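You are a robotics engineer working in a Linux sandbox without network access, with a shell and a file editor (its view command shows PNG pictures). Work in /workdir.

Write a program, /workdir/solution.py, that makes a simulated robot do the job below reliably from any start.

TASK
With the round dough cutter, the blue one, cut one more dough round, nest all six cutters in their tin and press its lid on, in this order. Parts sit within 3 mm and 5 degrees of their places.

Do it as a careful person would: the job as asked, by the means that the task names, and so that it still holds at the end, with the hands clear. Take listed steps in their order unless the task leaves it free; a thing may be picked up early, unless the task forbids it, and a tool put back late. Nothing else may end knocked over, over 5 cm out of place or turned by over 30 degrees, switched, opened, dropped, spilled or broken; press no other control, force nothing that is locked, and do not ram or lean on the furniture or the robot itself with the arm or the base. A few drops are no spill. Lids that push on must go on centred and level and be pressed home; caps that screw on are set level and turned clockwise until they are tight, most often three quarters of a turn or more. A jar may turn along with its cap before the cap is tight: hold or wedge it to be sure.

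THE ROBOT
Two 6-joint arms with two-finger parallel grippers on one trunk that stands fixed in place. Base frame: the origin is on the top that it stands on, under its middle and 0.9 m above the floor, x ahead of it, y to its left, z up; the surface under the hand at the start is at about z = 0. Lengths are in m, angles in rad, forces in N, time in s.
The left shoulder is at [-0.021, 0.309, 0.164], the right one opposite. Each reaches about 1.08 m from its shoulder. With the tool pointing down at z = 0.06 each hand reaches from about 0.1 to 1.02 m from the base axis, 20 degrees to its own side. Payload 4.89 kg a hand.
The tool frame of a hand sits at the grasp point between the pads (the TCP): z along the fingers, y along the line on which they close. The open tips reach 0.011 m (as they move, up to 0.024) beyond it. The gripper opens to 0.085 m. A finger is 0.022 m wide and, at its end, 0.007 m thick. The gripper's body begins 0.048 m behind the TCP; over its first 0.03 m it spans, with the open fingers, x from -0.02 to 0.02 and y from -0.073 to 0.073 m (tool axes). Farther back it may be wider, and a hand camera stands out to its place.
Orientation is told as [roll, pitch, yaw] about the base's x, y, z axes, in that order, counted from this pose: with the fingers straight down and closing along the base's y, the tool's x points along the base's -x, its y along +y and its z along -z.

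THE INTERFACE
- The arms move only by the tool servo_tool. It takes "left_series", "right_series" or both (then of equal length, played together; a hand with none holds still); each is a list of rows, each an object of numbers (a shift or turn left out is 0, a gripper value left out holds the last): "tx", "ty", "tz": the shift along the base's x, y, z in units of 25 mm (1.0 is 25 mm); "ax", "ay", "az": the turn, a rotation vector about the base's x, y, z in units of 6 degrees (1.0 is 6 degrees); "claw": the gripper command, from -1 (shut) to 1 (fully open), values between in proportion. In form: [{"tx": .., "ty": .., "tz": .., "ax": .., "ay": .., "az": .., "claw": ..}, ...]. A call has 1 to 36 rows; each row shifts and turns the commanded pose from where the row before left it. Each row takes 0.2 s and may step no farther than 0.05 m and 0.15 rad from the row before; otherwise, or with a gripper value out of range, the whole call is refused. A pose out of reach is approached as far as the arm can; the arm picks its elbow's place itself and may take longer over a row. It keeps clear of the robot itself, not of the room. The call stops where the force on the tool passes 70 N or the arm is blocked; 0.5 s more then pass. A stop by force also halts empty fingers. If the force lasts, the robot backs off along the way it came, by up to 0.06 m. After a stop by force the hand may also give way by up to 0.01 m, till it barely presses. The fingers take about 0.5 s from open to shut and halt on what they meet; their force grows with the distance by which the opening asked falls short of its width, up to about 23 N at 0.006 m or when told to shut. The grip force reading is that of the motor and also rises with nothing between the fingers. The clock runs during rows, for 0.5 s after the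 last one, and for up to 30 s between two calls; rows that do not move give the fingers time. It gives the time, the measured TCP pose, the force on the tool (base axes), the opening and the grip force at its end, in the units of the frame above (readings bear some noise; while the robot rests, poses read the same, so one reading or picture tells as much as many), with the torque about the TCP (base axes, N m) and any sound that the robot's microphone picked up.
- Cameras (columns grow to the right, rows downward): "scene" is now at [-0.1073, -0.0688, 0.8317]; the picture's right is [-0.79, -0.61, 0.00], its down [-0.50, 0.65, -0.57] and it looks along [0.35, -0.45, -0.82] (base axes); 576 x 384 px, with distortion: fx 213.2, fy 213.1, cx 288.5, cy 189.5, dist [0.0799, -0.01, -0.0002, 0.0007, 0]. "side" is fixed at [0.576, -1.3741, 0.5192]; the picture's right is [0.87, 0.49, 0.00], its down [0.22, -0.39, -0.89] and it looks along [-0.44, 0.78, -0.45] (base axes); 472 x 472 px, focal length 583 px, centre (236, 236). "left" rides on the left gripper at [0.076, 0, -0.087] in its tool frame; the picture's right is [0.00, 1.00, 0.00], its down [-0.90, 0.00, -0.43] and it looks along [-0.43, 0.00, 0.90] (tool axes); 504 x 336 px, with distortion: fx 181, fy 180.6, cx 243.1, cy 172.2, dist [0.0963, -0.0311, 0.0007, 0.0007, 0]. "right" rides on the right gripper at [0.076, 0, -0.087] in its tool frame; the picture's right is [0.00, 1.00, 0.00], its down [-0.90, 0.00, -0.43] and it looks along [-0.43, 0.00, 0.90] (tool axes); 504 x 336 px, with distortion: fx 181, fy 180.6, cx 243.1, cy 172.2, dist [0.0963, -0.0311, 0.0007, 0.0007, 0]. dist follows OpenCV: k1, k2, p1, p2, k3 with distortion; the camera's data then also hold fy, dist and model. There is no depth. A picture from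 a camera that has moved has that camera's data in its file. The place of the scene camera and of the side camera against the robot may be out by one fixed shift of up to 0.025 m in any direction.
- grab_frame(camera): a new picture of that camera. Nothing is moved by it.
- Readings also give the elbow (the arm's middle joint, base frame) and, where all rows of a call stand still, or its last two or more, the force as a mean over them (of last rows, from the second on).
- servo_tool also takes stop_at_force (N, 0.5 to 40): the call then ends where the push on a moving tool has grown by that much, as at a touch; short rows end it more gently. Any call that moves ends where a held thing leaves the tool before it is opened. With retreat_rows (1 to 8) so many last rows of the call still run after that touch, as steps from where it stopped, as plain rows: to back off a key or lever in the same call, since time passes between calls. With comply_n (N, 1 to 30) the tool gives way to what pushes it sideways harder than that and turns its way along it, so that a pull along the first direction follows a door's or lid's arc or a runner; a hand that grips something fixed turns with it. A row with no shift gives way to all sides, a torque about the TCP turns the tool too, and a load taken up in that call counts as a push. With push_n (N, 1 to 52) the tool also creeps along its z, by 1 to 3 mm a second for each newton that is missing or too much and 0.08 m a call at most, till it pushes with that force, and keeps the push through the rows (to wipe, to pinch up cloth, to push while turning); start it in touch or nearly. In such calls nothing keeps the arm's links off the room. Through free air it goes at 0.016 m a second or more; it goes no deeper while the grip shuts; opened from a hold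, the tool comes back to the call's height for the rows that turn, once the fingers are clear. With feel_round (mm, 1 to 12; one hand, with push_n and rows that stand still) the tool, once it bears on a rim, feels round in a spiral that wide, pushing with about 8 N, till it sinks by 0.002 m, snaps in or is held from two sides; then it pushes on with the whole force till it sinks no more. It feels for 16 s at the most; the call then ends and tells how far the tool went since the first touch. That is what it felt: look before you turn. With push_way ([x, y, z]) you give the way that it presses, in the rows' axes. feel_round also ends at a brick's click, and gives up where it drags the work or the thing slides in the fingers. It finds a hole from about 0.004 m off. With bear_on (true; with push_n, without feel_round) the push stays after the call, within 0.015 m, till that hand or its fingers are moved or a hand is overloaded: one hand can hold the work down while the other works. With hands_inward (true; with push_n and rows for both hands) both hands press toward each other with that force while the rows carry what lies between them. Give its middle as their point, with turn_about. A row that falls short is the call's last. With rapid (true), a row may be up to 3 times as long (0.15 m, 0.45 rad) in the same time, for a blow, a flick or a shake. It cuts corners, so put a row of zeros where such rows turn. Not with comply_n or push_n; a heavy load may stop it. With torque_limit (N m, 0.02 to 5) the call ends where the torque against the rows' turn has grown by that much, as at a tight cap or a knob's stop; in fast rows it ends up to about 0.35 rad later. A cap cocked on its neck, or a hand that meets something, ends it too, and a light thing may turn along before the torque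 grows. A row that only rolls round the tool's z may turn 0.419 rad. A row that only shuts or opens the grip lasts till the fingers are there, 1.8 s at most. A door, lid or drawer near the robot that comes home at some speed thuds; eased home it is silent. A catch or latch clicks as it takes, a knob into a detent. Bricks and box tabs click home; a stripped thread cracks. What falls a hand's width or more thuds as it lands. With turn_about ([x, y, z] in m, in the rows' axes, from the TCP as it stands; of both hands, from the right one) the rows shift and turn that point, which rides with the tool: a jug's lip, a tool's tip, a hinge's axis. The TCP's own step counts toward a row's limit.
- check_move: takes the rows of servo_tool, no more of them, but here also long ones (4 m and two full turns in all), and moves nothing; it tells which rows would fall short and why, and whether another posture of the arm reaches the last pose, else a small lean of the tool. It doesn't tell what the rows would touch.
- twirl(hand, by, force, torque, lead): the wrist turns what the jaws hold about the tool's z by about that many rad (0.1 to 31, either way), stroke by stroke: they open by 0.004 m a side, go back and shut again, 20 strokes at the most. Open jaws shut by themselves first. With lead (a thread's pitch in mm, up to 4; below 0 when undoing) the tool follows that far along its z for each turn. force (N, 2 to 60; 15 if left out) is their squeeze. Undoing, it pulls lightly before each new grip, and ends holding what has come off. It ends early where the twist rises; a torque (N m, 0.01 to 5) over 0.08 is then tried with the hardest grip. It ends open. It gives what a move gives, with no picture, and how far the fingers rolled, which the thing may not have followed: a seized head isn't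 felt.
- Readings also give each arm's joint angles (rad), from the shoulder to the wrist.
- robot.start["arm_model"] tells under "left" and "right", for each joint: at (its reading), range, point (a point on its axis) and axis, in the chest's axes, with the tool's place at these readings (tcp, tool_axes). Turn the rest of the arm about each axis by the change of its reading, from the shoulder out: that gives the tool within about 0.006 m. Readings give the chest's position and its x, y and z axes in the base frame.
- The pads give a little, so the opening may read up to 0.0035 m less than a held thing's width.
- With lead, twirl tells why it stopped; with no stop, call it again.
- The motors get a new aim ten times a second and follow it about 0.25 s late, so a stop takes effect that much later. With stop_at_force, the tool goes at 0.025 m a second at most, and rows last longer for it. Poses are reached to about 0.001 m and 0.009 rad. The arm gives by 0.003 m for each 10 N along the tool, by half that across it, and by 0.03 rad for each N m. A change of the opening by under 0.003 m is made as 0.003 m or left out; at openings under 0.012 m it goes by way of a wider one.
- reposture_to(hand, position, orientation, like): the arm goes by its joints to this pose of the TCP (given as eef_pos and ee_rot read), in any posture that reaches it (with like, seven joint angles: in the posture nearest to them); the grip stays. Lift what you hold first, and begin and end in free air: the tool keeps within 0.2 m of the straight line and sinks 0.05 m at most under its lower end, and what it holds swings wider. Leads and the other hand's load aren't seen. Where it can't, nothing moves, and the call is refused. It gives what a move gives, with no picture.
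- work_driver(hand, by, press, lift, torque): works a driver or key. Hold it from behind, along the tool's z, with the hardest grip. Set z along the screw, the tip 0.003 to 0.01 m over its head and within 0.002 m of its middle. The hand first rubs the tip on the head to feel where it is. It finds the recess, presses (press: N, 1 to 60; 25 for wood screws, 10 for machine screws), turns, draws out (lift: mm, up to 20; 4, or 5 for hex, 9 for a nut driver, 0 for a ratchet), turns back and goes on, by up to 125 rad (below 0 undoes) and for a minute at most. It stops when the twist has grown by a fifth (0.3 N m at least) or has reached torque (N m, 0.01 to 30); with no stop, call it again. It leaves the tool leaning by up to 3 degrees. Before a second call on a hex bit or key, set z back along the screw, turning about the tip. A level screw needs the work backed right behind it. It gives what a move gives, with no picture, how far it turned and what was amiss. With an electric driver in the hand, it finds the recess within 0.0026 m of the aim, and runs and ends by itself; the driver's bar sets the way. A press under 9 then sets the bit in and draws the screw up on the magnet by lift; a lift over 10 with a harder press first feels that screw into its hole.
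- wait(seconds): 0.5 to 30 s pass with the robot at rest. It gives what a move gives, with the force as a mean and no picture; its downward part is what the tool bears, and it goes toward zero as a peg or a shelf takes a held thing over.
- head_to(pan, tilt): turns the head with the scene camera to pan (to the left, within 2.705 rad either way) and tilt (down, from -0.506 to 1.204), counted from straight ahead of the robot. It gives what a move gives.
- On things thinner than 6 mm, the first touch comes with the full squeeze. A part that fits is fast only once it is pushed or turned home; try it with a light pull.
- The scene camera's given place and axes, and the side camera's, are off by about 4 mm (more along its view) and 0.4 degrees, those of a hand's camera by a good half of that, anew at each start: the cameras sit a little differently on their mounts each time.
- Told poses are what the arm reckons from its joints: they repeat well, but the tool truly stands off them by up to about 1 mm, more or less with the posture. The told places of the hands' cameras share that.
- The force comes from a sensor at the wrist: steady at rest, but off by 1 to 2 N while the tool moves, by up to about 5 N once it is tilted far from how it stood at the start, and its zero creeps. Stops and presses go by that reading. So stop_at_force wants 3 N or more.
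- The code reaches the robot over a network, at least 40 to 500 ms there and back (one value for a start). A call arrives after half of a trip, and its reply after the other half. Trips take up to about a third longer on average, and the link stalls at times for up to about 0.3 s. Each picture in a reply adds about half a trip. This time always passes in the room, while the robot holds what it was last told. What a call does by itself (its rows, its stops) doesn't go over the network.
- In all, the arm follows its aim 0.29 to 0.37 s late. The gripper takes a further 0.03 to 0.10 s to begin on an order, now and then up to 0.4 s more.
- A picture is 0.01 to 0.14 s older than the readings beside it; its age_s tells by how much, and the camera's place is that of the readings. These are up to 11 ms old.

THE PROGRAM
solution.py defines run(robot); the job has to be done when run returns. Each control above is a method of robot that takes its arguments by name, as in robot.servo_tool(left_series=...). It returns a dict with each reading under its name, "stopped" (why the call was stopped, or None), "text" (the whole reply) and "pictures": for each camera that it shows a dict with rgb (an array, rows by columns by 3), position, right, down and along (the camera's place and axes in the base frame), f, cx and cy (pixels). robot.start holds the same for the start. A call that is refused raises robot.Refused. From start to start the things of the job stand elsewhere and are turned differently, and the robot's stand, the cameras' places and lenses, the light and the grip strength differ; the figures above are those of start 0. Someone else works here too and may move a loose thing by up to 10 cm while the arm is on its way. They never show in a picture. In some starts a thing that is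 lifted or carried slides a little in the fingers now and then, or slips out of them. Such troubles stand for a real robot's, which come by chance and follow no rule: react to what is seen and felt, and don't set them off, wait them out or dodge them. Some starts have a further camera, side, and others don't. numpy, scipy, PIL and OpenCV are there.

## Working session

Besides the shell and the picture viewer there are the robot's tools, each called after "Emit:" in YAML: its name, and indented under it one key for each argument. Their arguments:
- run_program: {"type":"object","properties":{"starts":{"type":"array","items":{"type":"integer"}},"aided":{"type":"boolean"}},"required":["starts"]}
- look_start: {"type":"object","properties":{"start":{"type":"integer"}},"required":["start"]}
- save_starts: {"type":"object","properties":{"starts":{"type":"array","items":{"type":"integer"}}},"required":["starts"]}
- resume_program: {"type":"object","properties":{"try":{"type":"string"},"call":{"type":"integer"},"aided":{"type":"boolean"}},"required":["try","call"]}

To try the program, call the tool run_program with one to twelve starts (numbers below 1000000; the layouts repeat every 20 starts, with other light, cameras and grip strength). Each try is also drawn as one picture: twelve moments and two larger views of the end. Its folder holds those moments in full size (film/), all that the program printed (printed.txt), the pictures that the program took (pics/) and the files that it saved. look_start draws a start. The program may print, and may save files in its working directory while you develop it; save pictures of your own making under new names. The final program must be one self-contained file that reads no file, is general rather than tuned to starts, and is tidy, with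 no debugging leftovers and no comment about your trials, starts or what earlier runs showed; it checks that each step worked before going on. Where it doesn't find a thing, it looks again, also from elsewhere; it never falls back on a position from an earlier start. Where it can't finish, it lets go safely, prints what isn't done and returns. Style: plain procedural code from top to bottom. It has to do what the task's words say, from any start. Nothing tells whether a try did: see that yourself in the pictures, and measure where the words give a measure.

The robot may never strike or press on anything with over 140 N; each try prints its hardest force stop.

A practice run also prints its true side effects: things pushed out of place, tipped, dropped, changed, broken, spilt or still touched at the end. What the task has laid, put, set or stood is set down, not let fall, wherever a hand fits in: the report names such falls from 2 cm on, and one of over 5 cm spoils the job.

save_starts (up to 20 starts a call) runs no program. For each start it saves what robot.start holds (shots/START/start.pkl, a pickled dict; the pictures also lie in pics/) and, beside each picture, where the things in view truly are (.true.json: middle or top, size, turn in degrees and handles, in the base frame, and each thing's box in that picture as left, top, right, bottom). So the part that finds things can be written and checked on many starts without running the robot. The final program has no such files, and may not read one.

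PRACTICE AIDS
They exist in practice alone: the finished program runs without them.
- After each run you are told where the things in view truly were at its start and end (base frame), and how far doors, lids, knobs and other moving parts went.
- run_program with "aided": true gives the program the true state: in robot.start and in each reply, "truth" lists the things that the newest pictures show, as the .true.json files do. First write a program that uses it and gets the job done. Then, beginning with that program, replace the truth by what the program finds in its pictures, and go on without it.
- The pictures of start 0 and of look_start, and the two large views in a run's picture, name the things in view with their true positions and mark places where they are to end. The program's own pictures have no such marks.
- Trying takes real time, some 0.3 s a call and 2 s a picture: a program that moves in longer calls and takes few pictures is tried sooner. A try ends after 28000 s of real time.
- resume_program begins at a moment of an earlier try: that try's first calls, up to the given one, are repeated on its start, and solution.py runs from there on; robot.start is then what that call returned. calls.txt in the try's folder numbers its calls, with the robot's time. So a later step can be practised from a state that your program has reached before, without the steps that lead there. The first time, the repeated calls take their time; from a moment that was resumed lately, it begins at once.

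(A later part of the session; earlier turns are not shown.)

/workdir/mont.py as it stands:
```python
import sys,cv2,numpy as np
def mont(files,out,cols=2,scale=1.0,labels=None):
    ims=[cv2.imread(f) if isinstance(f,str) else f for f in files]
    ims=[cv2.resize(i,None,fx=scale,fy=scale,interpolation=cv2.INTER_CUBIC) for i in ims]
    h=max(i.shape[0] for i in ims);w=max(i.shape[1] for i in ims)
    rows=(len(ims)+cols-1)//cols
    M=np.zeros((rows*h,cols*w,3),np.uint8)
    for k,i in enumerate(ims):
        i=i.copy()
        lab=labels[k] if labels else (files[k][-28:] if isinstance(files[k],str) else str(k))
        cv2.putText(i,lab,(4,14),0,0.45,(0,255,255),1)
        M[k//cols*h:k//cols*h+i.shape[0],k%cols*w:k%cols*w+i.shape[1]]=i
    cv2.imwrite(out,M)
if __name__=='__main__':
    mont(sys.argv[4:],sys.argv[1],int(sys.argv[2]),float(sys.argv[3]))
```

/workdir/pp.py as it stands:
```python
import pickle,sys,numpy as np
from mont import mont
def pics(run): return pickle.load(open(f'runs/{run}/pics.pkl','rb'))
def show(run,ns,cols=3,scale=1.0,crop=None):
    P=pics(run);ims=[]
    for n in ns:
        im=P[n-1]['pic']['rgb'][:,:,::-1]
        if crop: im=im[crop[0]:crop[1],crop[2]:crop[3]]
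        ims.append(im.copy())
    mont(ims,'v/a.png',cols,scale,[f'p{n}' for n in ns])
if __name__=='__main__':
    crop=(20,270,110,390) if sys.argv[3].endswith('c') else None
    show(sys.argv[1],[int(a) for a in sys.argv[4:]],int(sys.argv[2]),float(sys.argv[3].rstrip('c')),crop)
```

Emit:
run_program:
  starts: [2,4,15,13,25,18]
  aided: true

```text
start 2: the program ran to its end; ended at 253 s after 161 calls; force stops 0; side effects: planter was pushed out of place; picture: runs/017_start2/film.png
truly, at the start (base frame, m): round dough cutter middle [0.218, -0.413, 0.018], turned -105.0 degrees; dough sheet middle [0.389, -0.166, 0.004]; cutter tin middle [0.183, -0.588, 0.022], turned -92.0 degrees; giant dough cutter middle [0.012, -0.66, 0.017], turned 120.0 degrees; wide dough cutter middle [0.162, -0.715, 0.017], turned -90.0 degrees; large dough cutter middle [0.269, -0.775, 0.017], turned -21.0 degrees; small dough cutter middle [0.307, -0.64, 0.017], turned -106.0 degrees; tiny dough cutter middle [0.352, -0.55, 0.017], turned 74.0 degrees; cutter tin lid middle [0.056, -0.883, 0.019], turned -126.0 degrees; silicone baking mat middle [0.45, -0.15, 0.0], its own corners [[0.199, 0.2, 0.0], [0.199, -0.5, 0.0], [0.702, -0.5, 0.0], [0.702, 0.2, 0.0]], 99% lying open; kitchen scale tare button middle [0.234, -1.025, 0.019], slid to -0.0 (shut 0.0, open 0.002); kitchen scale middle [0.32, -0.97, 0.009], turned -90.0 degrees; dough round middle [0.274, -0.204, 0.006]; dough round middle [0.284, -0.264, 0.005]; dough scrap middle [0.252, -0.245, 0.004]; mug middle [0.51, -0.885, 0.048], turned -150.0 degrees
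truly, at the end (base frame, m): round dough cutter middle [0.333, -0.442, 0.018], turned -65.0 degrees; dough sheet middle [0.388, -0.165, 0.005]; cutter tin middle [0.183, -0.588, 0.022], turned -92.0 degrees; giant dough cutter middle [0.182, -0.588, 0.021], turned 170.0 degrees; wide dough cutter middle [0.183, -0.587, 0.021], turned -71.0 degrees; large dough cutter middle [0.269, -0.775, 0.017], turned -21.0 degrees; small dough cutter middle [0.182, -0.587, 0.021], turned -29.0 degrees; tiny dough cutter middle [0.182, -0.587, 0.021], turned 134.0 degrees; cutter tin lid middle [0.056, -0.883, 0.019], turned -126.0 degrees; dough scrap middle [0.252, -0.245, 0.004]; dough round middle [0.273, -0.204, 0.006]; dough round middle [0.283, -0.264, 0.005]; rolling pin middle [0.43, 0.29, 0.028], turned 2.0 degrees; silicone baking mat middle [0.449, -0.15, 0.0], its own corners [[0.198, 0.2, 0.0], [0.199, -0.5, 0.0], [0.701, -0.499, 0.0], [0.7, 0.199, 0.0]], 99% lying open
truly, parts that move: kitchen scale tare button slides from 0 (shut) to 2 (open) mm: -0 at the start, -0 to -0 on the way, -0 at the end; kettle switch turns from 0 (shut) to 14 (open) degrees: -0 at the start, -0 to -0 on the way, -0 at the end
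Not finished: the round cutter is not in the tin

start 4: the program ran to its end; ended at 267 s after 199 calls; force stops 0; side effects: planter was pushed out of place; picture: runs/017_start4/film.png
truly, at the start (base frame, m): round dough cutter middle [0.216, -0.194, 0.018], turned 94.0 degrees; dough sheet middle [0.389, -0.266, 0.004]; cutter tin middle [0.185, -0.669, 0.022], turned -91.0 degrees; giant dough cutter middle [-0.029, -0.695, 0.017], turned 175.0 degrees; wide dough cutter middle [0.162, -0.815, 0.017], turned -90.0 degrees; large dough cutter middle [0.275, -0.875, 0.017], turned -33.0 degrees; small dough cutter middle [0.3, -0.771, 0.017], turned -51.0 degrees; tiny dough cutter middle [0.335, -0.691, 0.017], turned 141.0 degrees; cutter tin lid middle [0.011, -0.942, 0.019], turned 80.0 degrees; artificial mandarin plant middle [0.568, -0.518, 0.119], turned -40.0 degrees; dough round middle [0.284, -0.364, 0.005]; silicone baking mat middle [0.45, -0.25, 0.0], its own corners [[0.199, 0.1, 0.0], [0.198, -0.6, 0.0], [0.701, -0.6, 0.0], [0.702, 0.1, 0.0]], 99% lying open; dough scrap middle [0.252, -0.345, 0.004]; dough round middle [0.274, -0.304, 0.006]; rolling pin middle [0.43, 0.19, 0.028], turned 2.0 degrees
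truly, at the end (base frame, m): round dough cutter middle [0.186, -0.669, 0.021], turned 124.0 degrees; dough sheet middle [0.389, -0.265, 0.005]; cutter tin middle [0.185, -0.669, 0.022], turned -91.0 degrees; giant dough cutter middle [0.186, -0.669, 0.021], turned -143.0 degrees; wide dough cutter middle [0.186, -0.67, 0.021], turned -79.0 degrees; large dough cutter middle [0.186, -0.67, 0.021], turned -31.0 degrees; small dough cutter middle [0.185, -0.67, 0.021], turned -58.0 degrees; tiny dough cutter middle [0.185, -0.669, 0.021], turned 122.0 degrees; cutter tin lid middle [0.011, -0.942, 0.019], turned 80.0 degrees; dough round middle [0.284, -0.364, 0.005]; dough round middle [0.274, -0.304, 0.006]; dough scrap middle [0.252, -0.345, 0.004]; silicone baking mat middle [0.45, -0.25, 0.0], its own corners [[0.199, 0.1, 0.0], [0.198, -0.6, 0.0], [0.702, -0.6, 0.0], [0.702, 0.1, 0.0]], 99% lying open; rolling pin middle [0.43, 0.19, 0.028], turned 2.0 degrees; artificial mandarin plant middle [0.731, -0.203, 0.119], turned -100.0 degrees
truly, parts that move: kitchen scale tare button slides from 0 (shut) to 2 (open) mm: -0 at the start, -0 to -0 on the way, -0 at the end; kettle switch turns from 0 (shut) to 14 (open) degrees: -0 at the start, -0 to -0 on the way, -0 at the end
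Not finished: the large cutter is not in the tin

start 15: the program ran to its end; ended at 326 s after 201 calls; force stops 0; side effects: none; picture: runs/017_start15/film.png
truly, at the start (base frame, m): round dough cutter middle [0.281, -0.374, 0.018], turned -163.0 degrees; dough sheet middle [0.389, -0.166, 0.004]; cutter tin middle [0.192, -0.582, 0.022], turned -87.0 degrees; giant dough cutter middle [0.004, -0.654, 0.017], turned -160.0 degrees; wide dough cutter middle [0.167, -0.718, 0.017], turned -97.0 degrees; large dough cutter middle [0.289, -0.777, 0.017], turned 88.0 degrees; small dough cutter middle [0.306, -0.595, 0.017], turned -5.0 degrees; tiny dough cutter middle [0.365, -0.578, 0.017], turned -169.0 degrees; cutter tin lid middle [0.045, -0.893, 0.019], turned 133.0 degrees; kitchen scale tare button middle [0.234, -1.025, 0.019], slid to -0.0 (shut 0.0, open 0.002); kitchen scale middle [0.32, -0.97, 0.009], turned -90.0 degrees; silicone baking mat middle [0.45, -0.15, 0.0], its own corners [[0.199, 0.2, 0.0], [0.198, -0.5, 0.0], [0.701, -0.5, 0.0], [0.702, 0.2, 0.0]], 99% lying open; mug middle [0.51, -0.885, 0.048], turned -150.0 degrees; oil dish middle [0.79, 0.14, 0.023], turned -90.0 degrees; serving plate middle [0.45, -0.73, 0.01], turned -90.0 degrees; sponge middle [0.515, -1.02, 0.016]
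truly, at the end (base frame, m): round dough cutter middle [0.196, -0.584, 0.021], turned -152.0 degrees; dough sheet middle [0.388, -0.166, 0.005]; cutter tin middle [0.194, -0.583, 0.022], turned -87.0 degrees; giant dough cutter middle [0.196, -0.584, 0.021], turned -109.0 degrees; wide dough cutter middle [0.195, -0.584, 0.021], turned -78.0 degrees; large dough cutter middle [0.195, -0.586, 0.021], turned -176.0 degrees; small dough cutter middle [0.195, -0.583, 0.021], turned 101.0 degrees; tiny dough cutter middle [0.196, -0.584, 0.021], turned -72.0 degrees; cutter tin lid middle [0.194, -0.583, 0.053], turned -96.0 degrees; serving plate middle [0.45, -0.73, 0.01], turned -90.0 degrees; rolling pin middle [0.43, 0.29, 0.028], turned 2.0 degrees; dough round middle [0.283, -0.264, 0.005]; silicone baking mat middle [0.449, -0.15, 0.0], its own corners [[0.197, 0.199, 0.0], [0.198, -0.5, 0.0], [0.701, -0.5, 0.0], [0.7, 0.199, 0.0]], 99% lying open; dough scrap middle [0.252, -0.245, 0.004]; dough round middle [0.273, -0.205, 0.006]; artificial mandarin plant middle [0.568, -0.418, 0.119], turned -40.0 degrees
truly, parts that move: kitchen scale tare button slides from 0 (shut) to 2 (open) mm: -0 at the start, -0 to -0 on the way, -0 at the end
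Done: a round is cut, the six cutters are nested and the lid is on.

start 13: the program ran to its end; ended at 265 s after 175 calls; force stops 0; side effects: none; picture: runs/017_start13/film.png
truly, at the start (base frame, m): round dough cutter middle [0.302, -0.132, 0.025], turned -83.0 degrees; dough sheet middle [0.389, -0.166, 0.004]; cutter tin middle [0.189, -0.589, 0.022], turned -92.0 degrees; giant dough cutter middle [0.016, -0.633, 0.017], turned 125.0 degrees; wide dough cutter middle [0.162, -0.715, 0.017], turned -90.0 degrees; large dough cutter middle [0.277, -0.749, 0.017], turned -20.0 degrees; small dough cutter middle [0.353, -0.586, 0.017], turned 76.0 degrees; tiny dough cutter middle [0.163, -0.858, 0.017], turned -52.0 degrees; cutter tin lid middle [0.007, -0.914, 0.019], turned 177.0 degrees; kitchen scale middle [0.32, -0.97, 0.009], turned -90.0 degrees; mug middle [0.51, -0.885, 0.048], turned -150.0 degrees; kitchen scale tare button middle [0.234, -1.025, 0.019], slid to -0.0 (shut 0.0, open 0.002); serving plate middle [0.45, -0.73, 0.01], turned -90.0 degrees; sponge middle [0.515, -1.02, 0.016]; silicone baking mat middle [0.45, -0.15, 0.0], its own corners [[0.199, 0.2, 0.0], [0.198, -0.5, 0.0], [0.701, -0.5, 0.0], [0.702, 0.2, 0.0]], 99% lying open; kettle switch middle [0.606, -0.932, 0.038], turned to -0.0 degrees (shut 0.0, open 14.0)
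truly, at the end (base frame, m): round dough cutter middle [0.184, -0.585, 0.021], turned -61.0 degrees; dough sheet middle [0.39, -0.166, 0.005]; cutter tin middle [0.187, -0.588, 0.022], turned -92.0 degrees; giant dough cutter middle [0.184, -0.587, 0.021], turned 173.0 degrees; wide dough cutter middle [0.186, -0.588, 0.021], turned -71.0 degrees; large dough cutter middle [0.185, -0.587, 0.021], turned 75.0 degrees; small dough cutter middle [0.185, -0.587, 0.021], turned 143.0 degrees; tiny dough cutter middle [0.183, -0.585, 0.021], turned 62.0 degrees; cutter tin lid middle [0.187, -0.588, 0.053], turned -50.0 degrees; serving plate middle [0.45, -0.73, 0.01], turned -90.0 degrees; rolling pin middle [0.43, 0.29, 0.028], turned 2.0 degrees; silicone baking mat middle [0.454, -0.15, 0.0], its own corners [[0.196, 0.195, 0.0], [0.248, -0.498, 0.0], [0.701, -0.5, 0.0], [0.699, 0.2, 0.0]], 98% lying open; dough round middle [0.289, -0.265, 0.005]; dough scrap middle [0.259, -0.248, 0.004]; dough round middle [0.278, -0.206, 0.006]; kitchen scale middle [0.32, -0.97, 0.009], turned -90.0 degrees
truly, parts that move: kitchen scale tare button slides from 0 (shut) to 2 (open) mm: -0 at the start, -0 to -0 on the way, -0 at the end; kettle switch turns from 0 (shut) to 14 (open) degrees: -0 at the start, -0 to -0 on the way, -0 at the end; pan cupboard door turns from 0 (shut) to 108 (open) degrees: 0 at the start, 0 to 0 on the way, 0 at the end
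Done: a round is cut, the six cutters are nested and the lid is on.

start 25: the program ran to its end; ended at 224 s after 145 calls; force stops 0; side effects: planter was pushed out of place; picture: runs/017_start25/film.png
truly, at the start (base frame, m): round dough cutter middle [0.309, -0.228, 0.025], turned -88.0 degrees; dough sheet middle [0.389, -0.266, 0.004]; cutter tin middle [0.188, -0.675, 0.022], turned -90.0 degrees; giant dough cutter middle [0.023, -0.631, 0.017], turned 42.0 degrees; wide dough cutter middle [0.162, -0.815, 0.017], turned -90.0 degrees; large dough cutter middle [0.281, -0.879, 0.017], turned -28.0 degrees; small dough cutter middle [0.296, -0.767, 0.017], turned -60.0 degrees; tiny dough cutter middle [0.307, -0.691, 0.017], turned -80.0 degrees; cutter tin lid middle [0.079, -0.982, 0.019], turned 176.0 degrees; serving plate middle [0.45, -0.83, 0.01], turned -90.0 degrees; mug middle [0.51, -0.985, 0.048], turned -150.0 degrees; kitchen scale middle [0.32, -1.07, 0.009], turned -90.0 degrees; rolling pin middle [0.43, 0.19, 0.028], turned 2.0 degrees; silicone baking mat middle [0.45, -0.25, 0.0], its own corners [[0.199, 0.1, 0.0], [0.198, -0.6, 0.0], [0.701, -0.6, 0.0], [0.702, 0.1, 0.0]], 99% lying open; kitchen scale tare button middle [0.234, -1.125, 0.019], slid to -0.0 (shut 0.0, open 0.002); measuring jug middle [0.64, -0.815, 0.073], turned -120.0 degrees
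truly, at the end (base frame, m): round dough cutter middle [0.328, -0.502, 0.018], turned -108.0 degrees; dough sheet middle [0.389, -0.266, 0.005]; cutter tin middle [0.188, -0.675, 0.022], turned -90.0 degrees; giant dough cutter middle [0.189, -0.676, 0.021], turned 77.0 degrees; wide dough cutter middle [0.188, -0.675, 0.021], turned -70.0 degrees; large dough cutter middle [0.281, -0.879, 0.017], turned -28.0 degrees; small dough cutter middle [0.188, -0.675, 0.021], turned -68.0 degrees; tiny dough cutter middle [0.188, -0.675, 0.021], turned -96.0 degrees; cutter tin lid middle [0.079, -0.982, 0.019], turned 176.0 degrees; rolling pin middle [0.43, 0.19, 0.028], turned 2.0 degrees; dough round middle [0.274, -0.304, 0.006]; dough scrap middle [0.252, -0.345, 0.004]; dough round middle [0.284, -0.364, 0.005]
truly, parts that move: kitchen scale tare button slides from 0 (shut) to 2 (open) mm: -0 at the start, -0 to -0 on the way, -0 at the end; kettle switch turns from 0 (shut) to 14 (open) degrees: -0 at the start, -0 to -0 on the way, -0 at the end
Not finished: the round cutter is not in the tin

start 18: the program ran to its end; ended at 284 s after 177 calls; force stops 0; side effects: none; picture: runs/017_start18/film.png
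truly, at the start (base frame, m): round dough cutter middle [0.216, -0.239, 0.018], turned 2.0 degrees; dough sheet middle [0.389, -0.266, 0.004]; cutter tin middle [0.188, -0.675, 0.022], turned -90.0 degrees; giant dough cutter middle [0.001, -0.66, 0.017], turned -75.0 degrees; wide dough cutter middle [0.162, -0.815, 0.017], turned -90.0 degrees; large dough cutter middle [0.275, -0.886, 0.017], turned -32.0 degrees; small dough cutter middle [0.256, -0.769, 0.017], turned -63.0 degrees; tiny dough cutter middle [0.337, -0.642, 0.017], turned 127.0 degrees; cutter tin lid middle [0.022, -0.93, 0.019], turned -102.0 degrees; serving plate middle [0.45, -0.83, 0.01], turned -90.0 degrees; mug middle [0.51, -0.985, 0.048], turned -150.0 degrees; kitchen scale middle [0.32, -1.07, 0.009], turned -90.0 degrees; kitchen scale tare button middle [0.234, -1.125, 0.019], slid to -0.0 (shut 0.0, open 0.002); kettle switch middle [0.606, -1.032, 0.038], turned to -0.0 degrees (shut 0.0, open 14.0); measuring jug middle [0.64, -0.815, 0.073], turned -120.0 degrees; sponge middle [0.515, -1.12, 0.016]
truly, at the end (base frame, m): round dough cutter middle [0.189, -0.675, 0.021], turned -56.0 degrees; dough sheet middle [0.39, -0.265, 0.005]; cutter tin middle [0.188, -0.675, 0.022], turned -90.0 degrees; giant dough cutter middle [0.19, -0.675, 0.021], turned -34.0 degrees; wide dough cutter middle [0.189, -0.674, 0.021], turned -77.0 degrees; large dough cutter middle [0.188, -0.676, 0.021], turned -29.0 degrees; small dough cutter middle [0.188, -0.675, 0.021], turned -35.0 degrees; tiny dough cutter middle [0.187, -0.676, 0.021], turned 103.0 degrees; cutter tin lid middle [0.188, -0.675, 0.053], turned -71.0 degrees; rolling pin middle [0.43, 0.19, 0.028], turned 2.0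 degrees; serving plate middle [0.45, -0.83, 0.01], turned -90.0 degrees; dough round middle [0.284, -0.364, 0.005]; dough scrap middle [0.252, -0.345, 0.004]; dough round middle [0.274, -0.304, 0.006]; artificial mandarin plant middle [0.569, -0.517, 0.119], turned -40.0 degrees
truly, parts that move: kitchen scale tare button slides from 0 (shut) to 2 (open) mm: -0 at the start, -0 to -0 on the way, -0 at the end; kettle switch turns from 0 (shut) to 14 (open) degrees: -0 at the start, -0 to -0 on the way, -0 at the end; pan cupboard door turns from 0 (shut) to 108 (open) degrees: 0 at the start, 0 to 0 on the way, 0 at the end
Done: a round is cut, the six cutters are nested and the lid is on.
```

```bash
cd /workdir; grep -n "round" runs/017_start2/log.txt | sed -n '/\[1[5-9][0-9] \|\[2[0-9][0-9] /p' | cut -c1-140 | head -14; echo; grep "fit_circle" runs/017_start2/log.txt | tail -3| cut -c1-200; echo ==4; grep -A8 "nest_offset large" runs/017_start4/log.txt | cut -c1-140 | head -12;grep -B1 "nest_offset large" runs/017_start4/log.txt | cut -c1-170; echo ==13; grep -v "spot\|fit_circle\|holds\|measure tin" runs/017_start13/log.txt | cut -c1-150 | sed -n '1,26p'; grep "nest_offset\|heard\|press_home" runs/017_start13/log.txt | cut -c1-120; tail -8 runs/017_start13/log.txt | cut -c1-150
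```

```text
167:[160 c100 p24] spot round [0.351, -0.5493] 0.1600 -> ([0.331, -0.4373],0.3980) 
202:[181 c116 p29] spot round [0.3067, -0.6398] 0.1600 -> ([0.2267, -0.5978],0.2041) 
227:[202 c132 p33] spot round [0.3323, -0.4422] 0.1300 -> ([0.3323, -0.4422],0.2763) 
228:[207 c135 p34] spot round [0.17, -0.78] 0.3000 -> ([0.096, -0.86],0.4142) 
229:[209 c137 p35] spot round [0.02, -0.74] 0.3000 -> ([0.054, -0.836],0.4545) 
230:[212 c139 p36] spot round [0.3, -0.56] 0.3000 -> ([0.202, -0.312],0.5762) 
231:[218 c141 p37] spot round [0.202, -0.312] 0.1300 -> ([0.296, -0.398],0.2082) 
232:[228 c145 p38] spot round [0.12, -1.0] 0.3000 -> ([0.092, -0.88],0.3977) 
233:[231 c147 p39] spot round [0.33, -0.85] 0.3000 -> ([0.096, -0.87],0.6191) 
234:[233 c149 p40] spot round [0.096, -0.87] 0.1300 -> ([0.09, -0.88],0.4285) 
235:[235 c152 p41] spot round [0.09, -0.88] 0.1300 -> ([0.088, -0.89],0.4149) 
236:[237 c155 p42] spot round [0.088, -0.89] 0.1300 -> ([0.086, -0.896],0.4081) 
244:[237 c155 p42] measure round [0.086, -0.896] -> None 
245:[245 c158 p43] spot round [0.33, -0.3] 0.3000 -> ([0.036, -0.244],0.6970) 

[237 c155 p42] fit_circle [0.082, -0.896] 0.0340 0.0291 (0.0040,0.0030,0.0030) 0.0020 -> ([0.0863, -0.8982],0.0270,0.3056) 
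[237 c155 p42] fit_circle [0.084, -0.8995] 0.0340 0.0291 (0.0040,0.0030,0.0030) 0.0020 -> ([0.0819, -0.9039],0.0274,0.2944) 
[237 c155 p42] fit_circle [0.088, -0.8995] 0.0340 0.0291 (0.0040,0.0030,0.0030) 0.0020 -> ([0.086, -0.9016],0.0255,0.2778) 
==4
[238 c177 p43] nest_offset large [0.1863, -0.6688] -> None 
[240 c180 p44] spot large [0.1863, -0.6692] 0.1300 -> ([0.2423, -0.6012],0.1265) 
[243 c183 p45] spot large [0.17, -0.78] 0.3000 -> ([0.256, -0.58],0.3233) 
[245 c185 p46] spot large [0.02, -0.74] 0.3000 -> ([0.186, -0.67],0.5558) 
[247 c187 p47] spot large [0.186, -0.67] 0.1300 -> ([0.242, -0.6],0.1215) 
[250 c190 p48] spot large [0.3, -0.56] 0.3000 -> ([0.188, -0.668],0.4287) 
[255 c192 p49] spot large [0.12, -1.0] 0.3000 -> ([0.218, -0.734],0.0797) 
[259 c194 p50] spot large [0.33, -0.85] 0.3000 -> ([0.188, -0.67],0.5889) 
[261 c196 p51] spot large [0.188, -0.67] 0.1300 -> ([0.244, -0.6],0.1217) 
[238 c177 p43] fit_circle [0.1863, -0.6688] 0.0380 0.0365 (0.0050,0.0040,0.0030) 0.0020 -> ([0.1871, -0.6693],0.0357,1.0000) 
[238 c177 p43] nest_offset large [0.1863, -0.6688] -> None 
==13
[11 c8 p3] measure round [0.304, -0.134] -> [0.3014, -0.1338] err [-0.6, -1.8]
[11 c9 p4] dough_around [0.3014, -0.1338] 0.0040 0.0160 -> 1.0000 
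[11 c9 p4] dough_around [0.3014, -0.1338] 0.0372 0.0390 -> 1.0000 
[11 c9 p4] dough_around [0.3014, -0.1338] 0.0020 0.0200 -> 1.0000 
[11 c10 p4] side_for [0.3014, -0.1338] -> 1.9199 
[19 c15 p5] feel left [0.3014, -0.1338, 0.041] -1.2217 -0.8727 -> 0.0005 F [1.7, -1.7, -1.3] z 0.0415
[21 c16 p5] take_slanted [0.3014, -0.1338] 0.0080 1.9199 -> True 
[35 c20 p5] feel right [0.3198, -0.1845, 0.066] 0.3491 0 -> 0.0010 F [0.4, 0.1, -0.3] z 0.0652
[37 c21 p5] feel right [0.3198, -0.1845, 0.0215] 0.3491 0 -> 0.0006 F [0.8, -0.3, 0.2] z 0.0213
[37 c21 p5] finger_in [0.3014, -0.1338] 1.9199 -> True 
[37 c22 p5] STOP stopped in row 1 (left hand): the force on the tool changed by as much as was asked; the commanded pose now li
[39 c22 p5] feel left [0.3014, -0.1338, 0.026] -1.2217 -0.8727 -> 0.0083 F [0.1, -2.2, 1.9] z 0.0343
[39 c22 p5] press_through [0.3014, -0.1338] 1.9199 -> True 
[55 c29 p5] side_for [0.328, -0.446] -> 1.5708 
[59 c31 p5] carry_slanted [0.328, -0.446] 1.5708 -> True 
[61 c32 p5] feel left [0.328, -0.446, 0.033] -1.5708 -0.8727 -> 0.0014 F [1.0, -2.2, 1.1] z 0.0344
[67 c36 p6] dough_around [0.299, -0.1353] 0.0255 0.0305 -> 0.6111 
[67 c36 p6] dough_around [0.299, -0.1353] 0.0050 0.0200 -> 1.0000 
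[67 c36 p6] round_is_cut [0.3014, -0.1338] -> True 
[86 c46 p10] measure lid [0.004, -0.912] -> [0.0046, -0.9126] err [-2.4, 1.4]
[93 c49 p11] measure lid [0.0066, -0.9166] -> [0.0064, -0.9158] err [-0.6, -1.8]
[93 c49 p11] calibrate_camera -> None 
[101 c56 p14] measure giant [0.014, -0.634] -> [0.0146, -0.6337] err [-1.4, -0.7]
[106 c59 p15] feel right [0.004, -0.6838, 0.0464] -3.3509 0.0000 -> 0.0002 F [0.3, 0.0, 0.1] z 0.0463
[108 c60 p15] take_cutter giant [0.0146, -0.6337] 0.0000 -3.3509 0.0000 0.0140 -> True 
[112 c63 p16] tin_is_there -> True 
[119 c69 p18] nest_offset giant [0.1881, -0.5896] -> [-0.001, -0.0003] err [-0.0, -0.3]
[144 c89 p23] nest_offset wide [0.188, -0.5896] -> [-0.0007, -0.0003] err [-0.7, -0.3]
[169 c107 p28] nest_offset tiny [0.188, -0.5898] -> [-0.0015, 0.0007] err [-0.5, -0.3]
[189 c124 p33] nest_offset small [0.1879, -0.5896] -> [-0.0012, 0.0005] err [-0.2, 0.5]
[213 c142 p38] nest_offset round [0.188, -0.5895] -> [-0.001, 0.0009] err [0.0, -0.1]
[235 c160 p43] nest_offset large [0.1879, -0.5895] -> [-0.0008, -0.0008] err [-0.8, 0.2]
[257 c171 p44] heard: snap
[259 c171 p44] press_home -> True 
[246 c166 p44] holds right 0.0275 -> True w 0.0277
[246 c166 p44] take_lid [0.0057, -0.914] -3.2510 0.1641 -> True 
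[248 c167 p44] holds right 0.0275 -> True w 0.0277
[253 c168 p44] holds right 0.0275 -> True w 0.0277
[253 c169 p44] STOP stopped in row 2 (right hand): the force on the tool changed by as much as was asked; the commanded pose now l
[255 c169 p44] feel right [0.1903, -0.5926, 0.0636] -0.9243 0.1641 -> 0.0124 F [0.0, -0.9, 2.0] z 0.076
[257 c171 p44] heard: snap
[259 c171 p44] press_home -> True 
```

View /workdir/runs/017_start13/film.png

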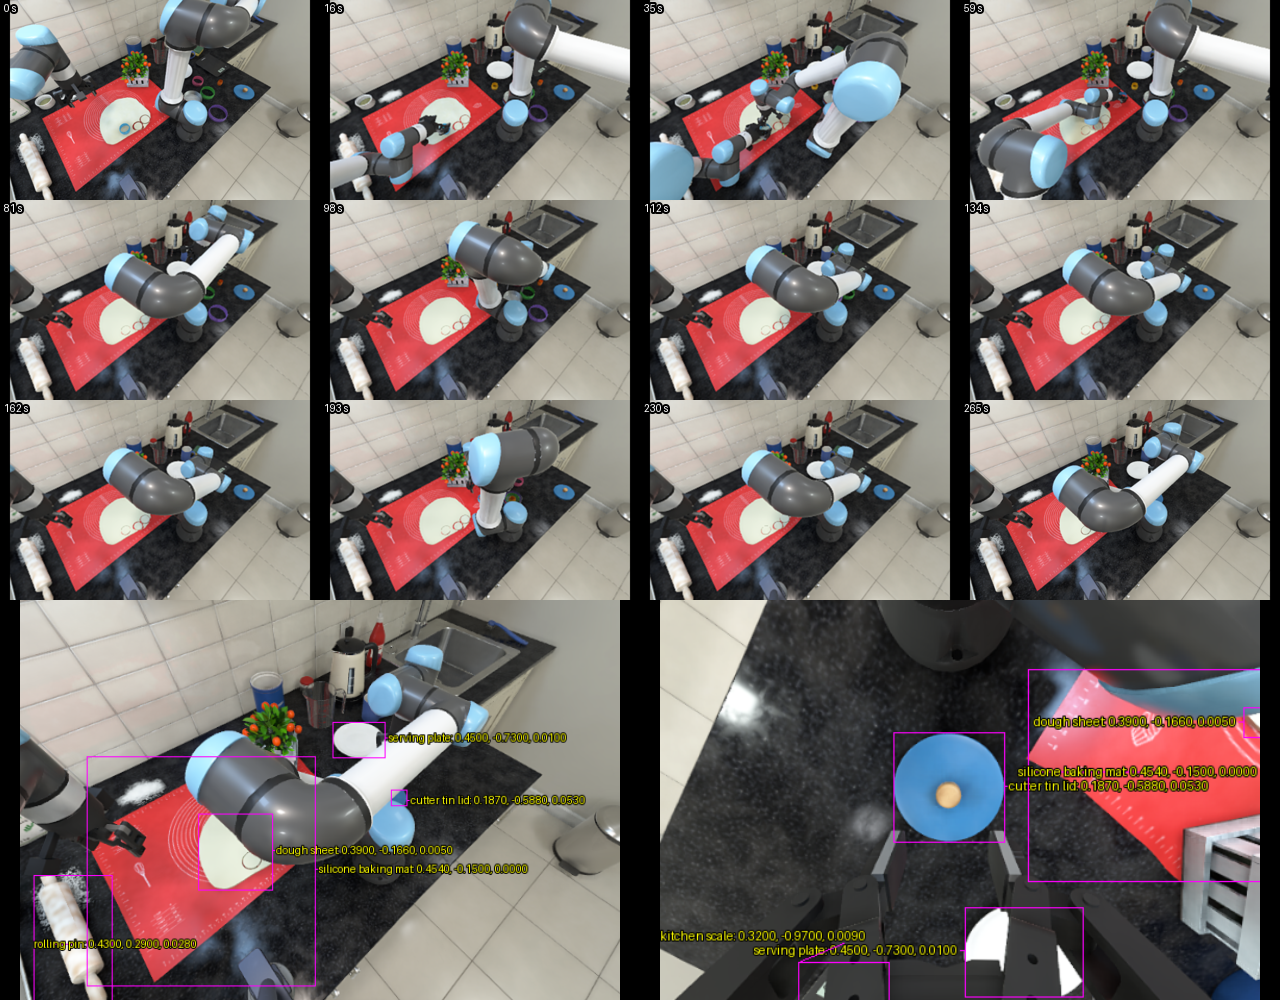

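```bash
cd /workdir; cat > mv.py <<'E'
import sys
from pp import *
for run in sys.argv[1:]:
    last={}
    for k,p in enumerate(pics(run),1):
        for t in p['truth'] or []:
            n=t['name']
            if 'cutter' in n or n in('dough round',): continue
            v=np.array(t.get('own_corners') or t['centre'])
            if n in last and np.abs(v-last[n][1]).max()>0.004: print(run,n,'between p%d and p%d (call %d)'%(last[n][0],k,p['call']),(v-last[n][1]).round(3).tolist(),p['last'][p['cam']+'_eef_pos'])
            last[n]=(k,v)
E
python3 mv.py 017_start13 017_start2 017_start4 017_start25 | cut -c1-230; grep -n "c1[0-9] \|c2[0-9] \|c3[0-6] " runs/017_start13/log.txt | grep "go \|STOP" | cut -c1-150; python3 - <<'E'
from pp import *
import cv2
P=pics('017_start13');Q=pics('017_start2');R=pics('017_start4')
mont([P[4]['pic']['rgb'][:,:,::-1].copy(),P[5]['pic']['rgb'][:,:,::-1].copy(),P[6]['pic']['rgb'][:,:,::-1].copy(),Q[32]['pic']['rgb'][:,:,::-1].copy(),Q[35]['pic']['rgb'][:,:,::-1].copy(),R[42]['pic']['rgb'][:,:,::-1].copy()],'v/a.png',3,1.1)
E
```

```text
017_start13 dough scrap between p35 and p36 (call 136) [0.006, -0.003, 0.0] [0.1898, -0.5927, 0.0894]
017_start13 silicone baking mat between p35 and p36 (call 136) [[-0.003, -0.005, 0.0], [0.05, 0.002, 0.0], [0.0, 0.0, 0.0], [-0.003, 0.0, 0.0]] [0.1898, -0.5927, 0.0894]
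017_start2 artificial mandarin plant between p37 and p43 (call 158) [-0.003, -0.079, 0.0] [0.3505, -0.3475, 0.2515]
017_start4 artificial mandarin plant between p29 and p32 (call 132) [0.113, 0.209, 0.0] [0.5794, -0.4064, 0.0755]
017_start4 artificial mandarin plant between p32 and p33 (call 135) [0.011, 0.037, 0.0] [0.579, -0.3548, 0.0744]
017_start4 artificial mandarin plant between p33 and p34 (call 138) [0.013, 0.023, 0.0] [0.5775, -0.3255, 0.0748]
017_start4 artificial mandarin plant between p35 and p52 (call 199) [0.026, 0.046, 0.0] [0.3502, -0.3466, 0.2502]
017_start25 artificial mandarin plant between p37 and p40 (call 142) [0.022, -0.074, 0.0] [0.3505, -0.3467, 0.2499]
24:[37 c22 p5] STOP stopped in row 1 (left hand): the force on the tool changed by as much as was asked; the commanded pose now li
```

View /workdir/v/a.png

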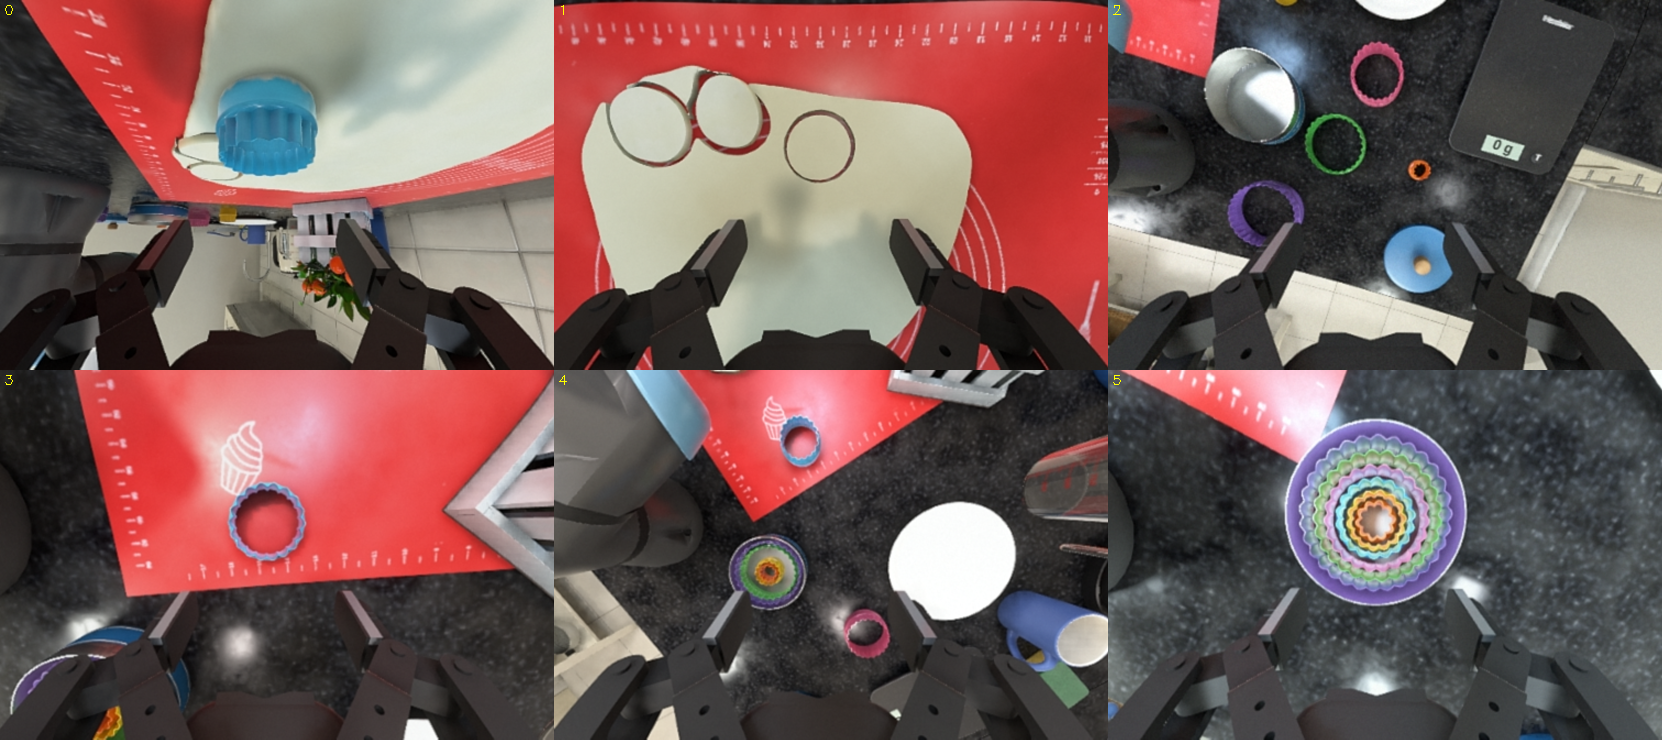

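```bash
cd /workdir; grep "c12[5-9] \|c13[0-8] " runs/017_start13/log.txt | grep -v "fit_circle\|spot" | cut -c1-150; echo; grep "c11[0-9] \|c12[0-9] \|c13[0-9] \|c14[0-5] " runs/017_start4/log.txt | grep -v "fit_circle" | grep -v "spot \(lid\|large\|round\|small\|tin \)"| cut -c1-150 | head -24; python3 - <<'E'
from pp import *
P=pics('017_start13');R=pics('017_start4')
for k in range(23,31): print(k,[(t['centre'],t['tilt']) for t in R[k-1]['truth'] if t['name'].startswith('tiny')],end=' ')
mont([P[k-1]['pic']['rgb'][:,:,::-1].copy() for k in (35,36,37)]+[R[k-1]['pic']['rgb'][:,:,::-1].copy() for k in (26,28,29)],'v/a.png',3,1.1)
E
```

```text
[192 c127 p34] measure round [0.3282, -0.444] -> [0.3277, -0.4441] err [-1.3, -0.1]
[192 c128 p35] dough_around [0.3277, -0.4441] 0.0390 0.0430 -> 0.0139 
[199 c131 p35] feel right [0.3274, -0.4473, 0.0407] -1.6604 0.1639 -> 0.0005 F [0.7, -0.2, 0.4] z 0.0404
[201 c132 p35] holds right 0.0560 -> True w 0.0559
[201 c132 p35] take_cutter round [0.3277, -0.4441] 0.0000 -1.6604 0.1639 0.0140 -> True 
[203 c133 p35] holds right 0.0560 -> True w 0.0559
[207 c135 p35] holds right 0.0560 -> True w 0.0559
[207 c136 p36] tin_is_there -> True 
[209 c137 p36] feel right [0.1898, -0.5922, 0.061] -0.9249 0.1639 -> 0.0005 F [-0.2, -1.2, 0.4] z 0.0612

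[162 c112 p27] measure small [0.3006, -0.7702] -> [0.301, -0.7698] err [1.0, 1.2]
[169 c118 p28] feel right [0.301, -0.7698, 0.0338] -2.5383 0.0000 -> 0.0010 F [0.3, -0.2, 0.0] z 0.0331
[171 c119 p28] holds right 0.0460 -> True w 0.0464
[171 c119 p28] take_cutter small [0.301, -0.7698] 0.0000 -2.5383 0.0000 0.0140 -> True 
[172 c120 p28] holds right 0.0460 -> True w 0.0464
[175 c122 p28] holds right 0.0460 -> True w 0.0464
[175 c123 p29] tin_is_there -> True 
[178 c124 p29] feel right [0.1861, -0.6689, 0.0383] -2.6728 0.0000 -> 0.0008 F [0.4, -0.1, 0.0] z 0.0387
[180 c126 p29] put_in_tin small [0.301, -0.7698] 0 -> None 
[182 c128 p30] measure tin [0.1861, -0.6689] -> [0.1863, -0.6689] err [1.3, 0.1]
[182 c129 p31] nest_offset small [0.1863, -0.6689] -> [0.0005, -0.0005] err [0.5, 0.5]
[182 c129 p31] nest small -> None 
[192 c138 p34] measure round [0.5637, -0.2741] -> [0.5633, -0.2751] err [0.3, 0.9]
[192 c139 p35] dough_around [0.5633, -0.2751] 0.0390 0.0430 -> 0.2500 
[197 c143 p35] feel right [0.5633, -0.2751, 0.041] -1.2905 0.0000 -> 0.0002 F [0.3, 0.1, 0.4] z 0.0409
[199 c144 p35] holds right 0.0560 -> True w 0.0563
[199 c144 p35] take_cutter round [0.5633, -0.2751] 0.0000 -1.2905 0.0000 0.0140 -> True 
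[200 c145 p35] holds right 0.0560 -> True w 0.0563
23 [([0.335, -0.691, 0.017], 0)] 24 [([0.185, -0.669, 0.066], 0)] 25 [([0.185, -0.669, 0.021], 0)] 26 [([0.185, -0.669, 0.021], 0)] 27 [([0.185, -0.669, 0.021], 0)] 28 [([0.185, -0.669, 0.021], 0)] 29 [([0.185, -0.669, 0.021], 0)] 30 [([0.185, -0.669, 0.021], 0)] 
```

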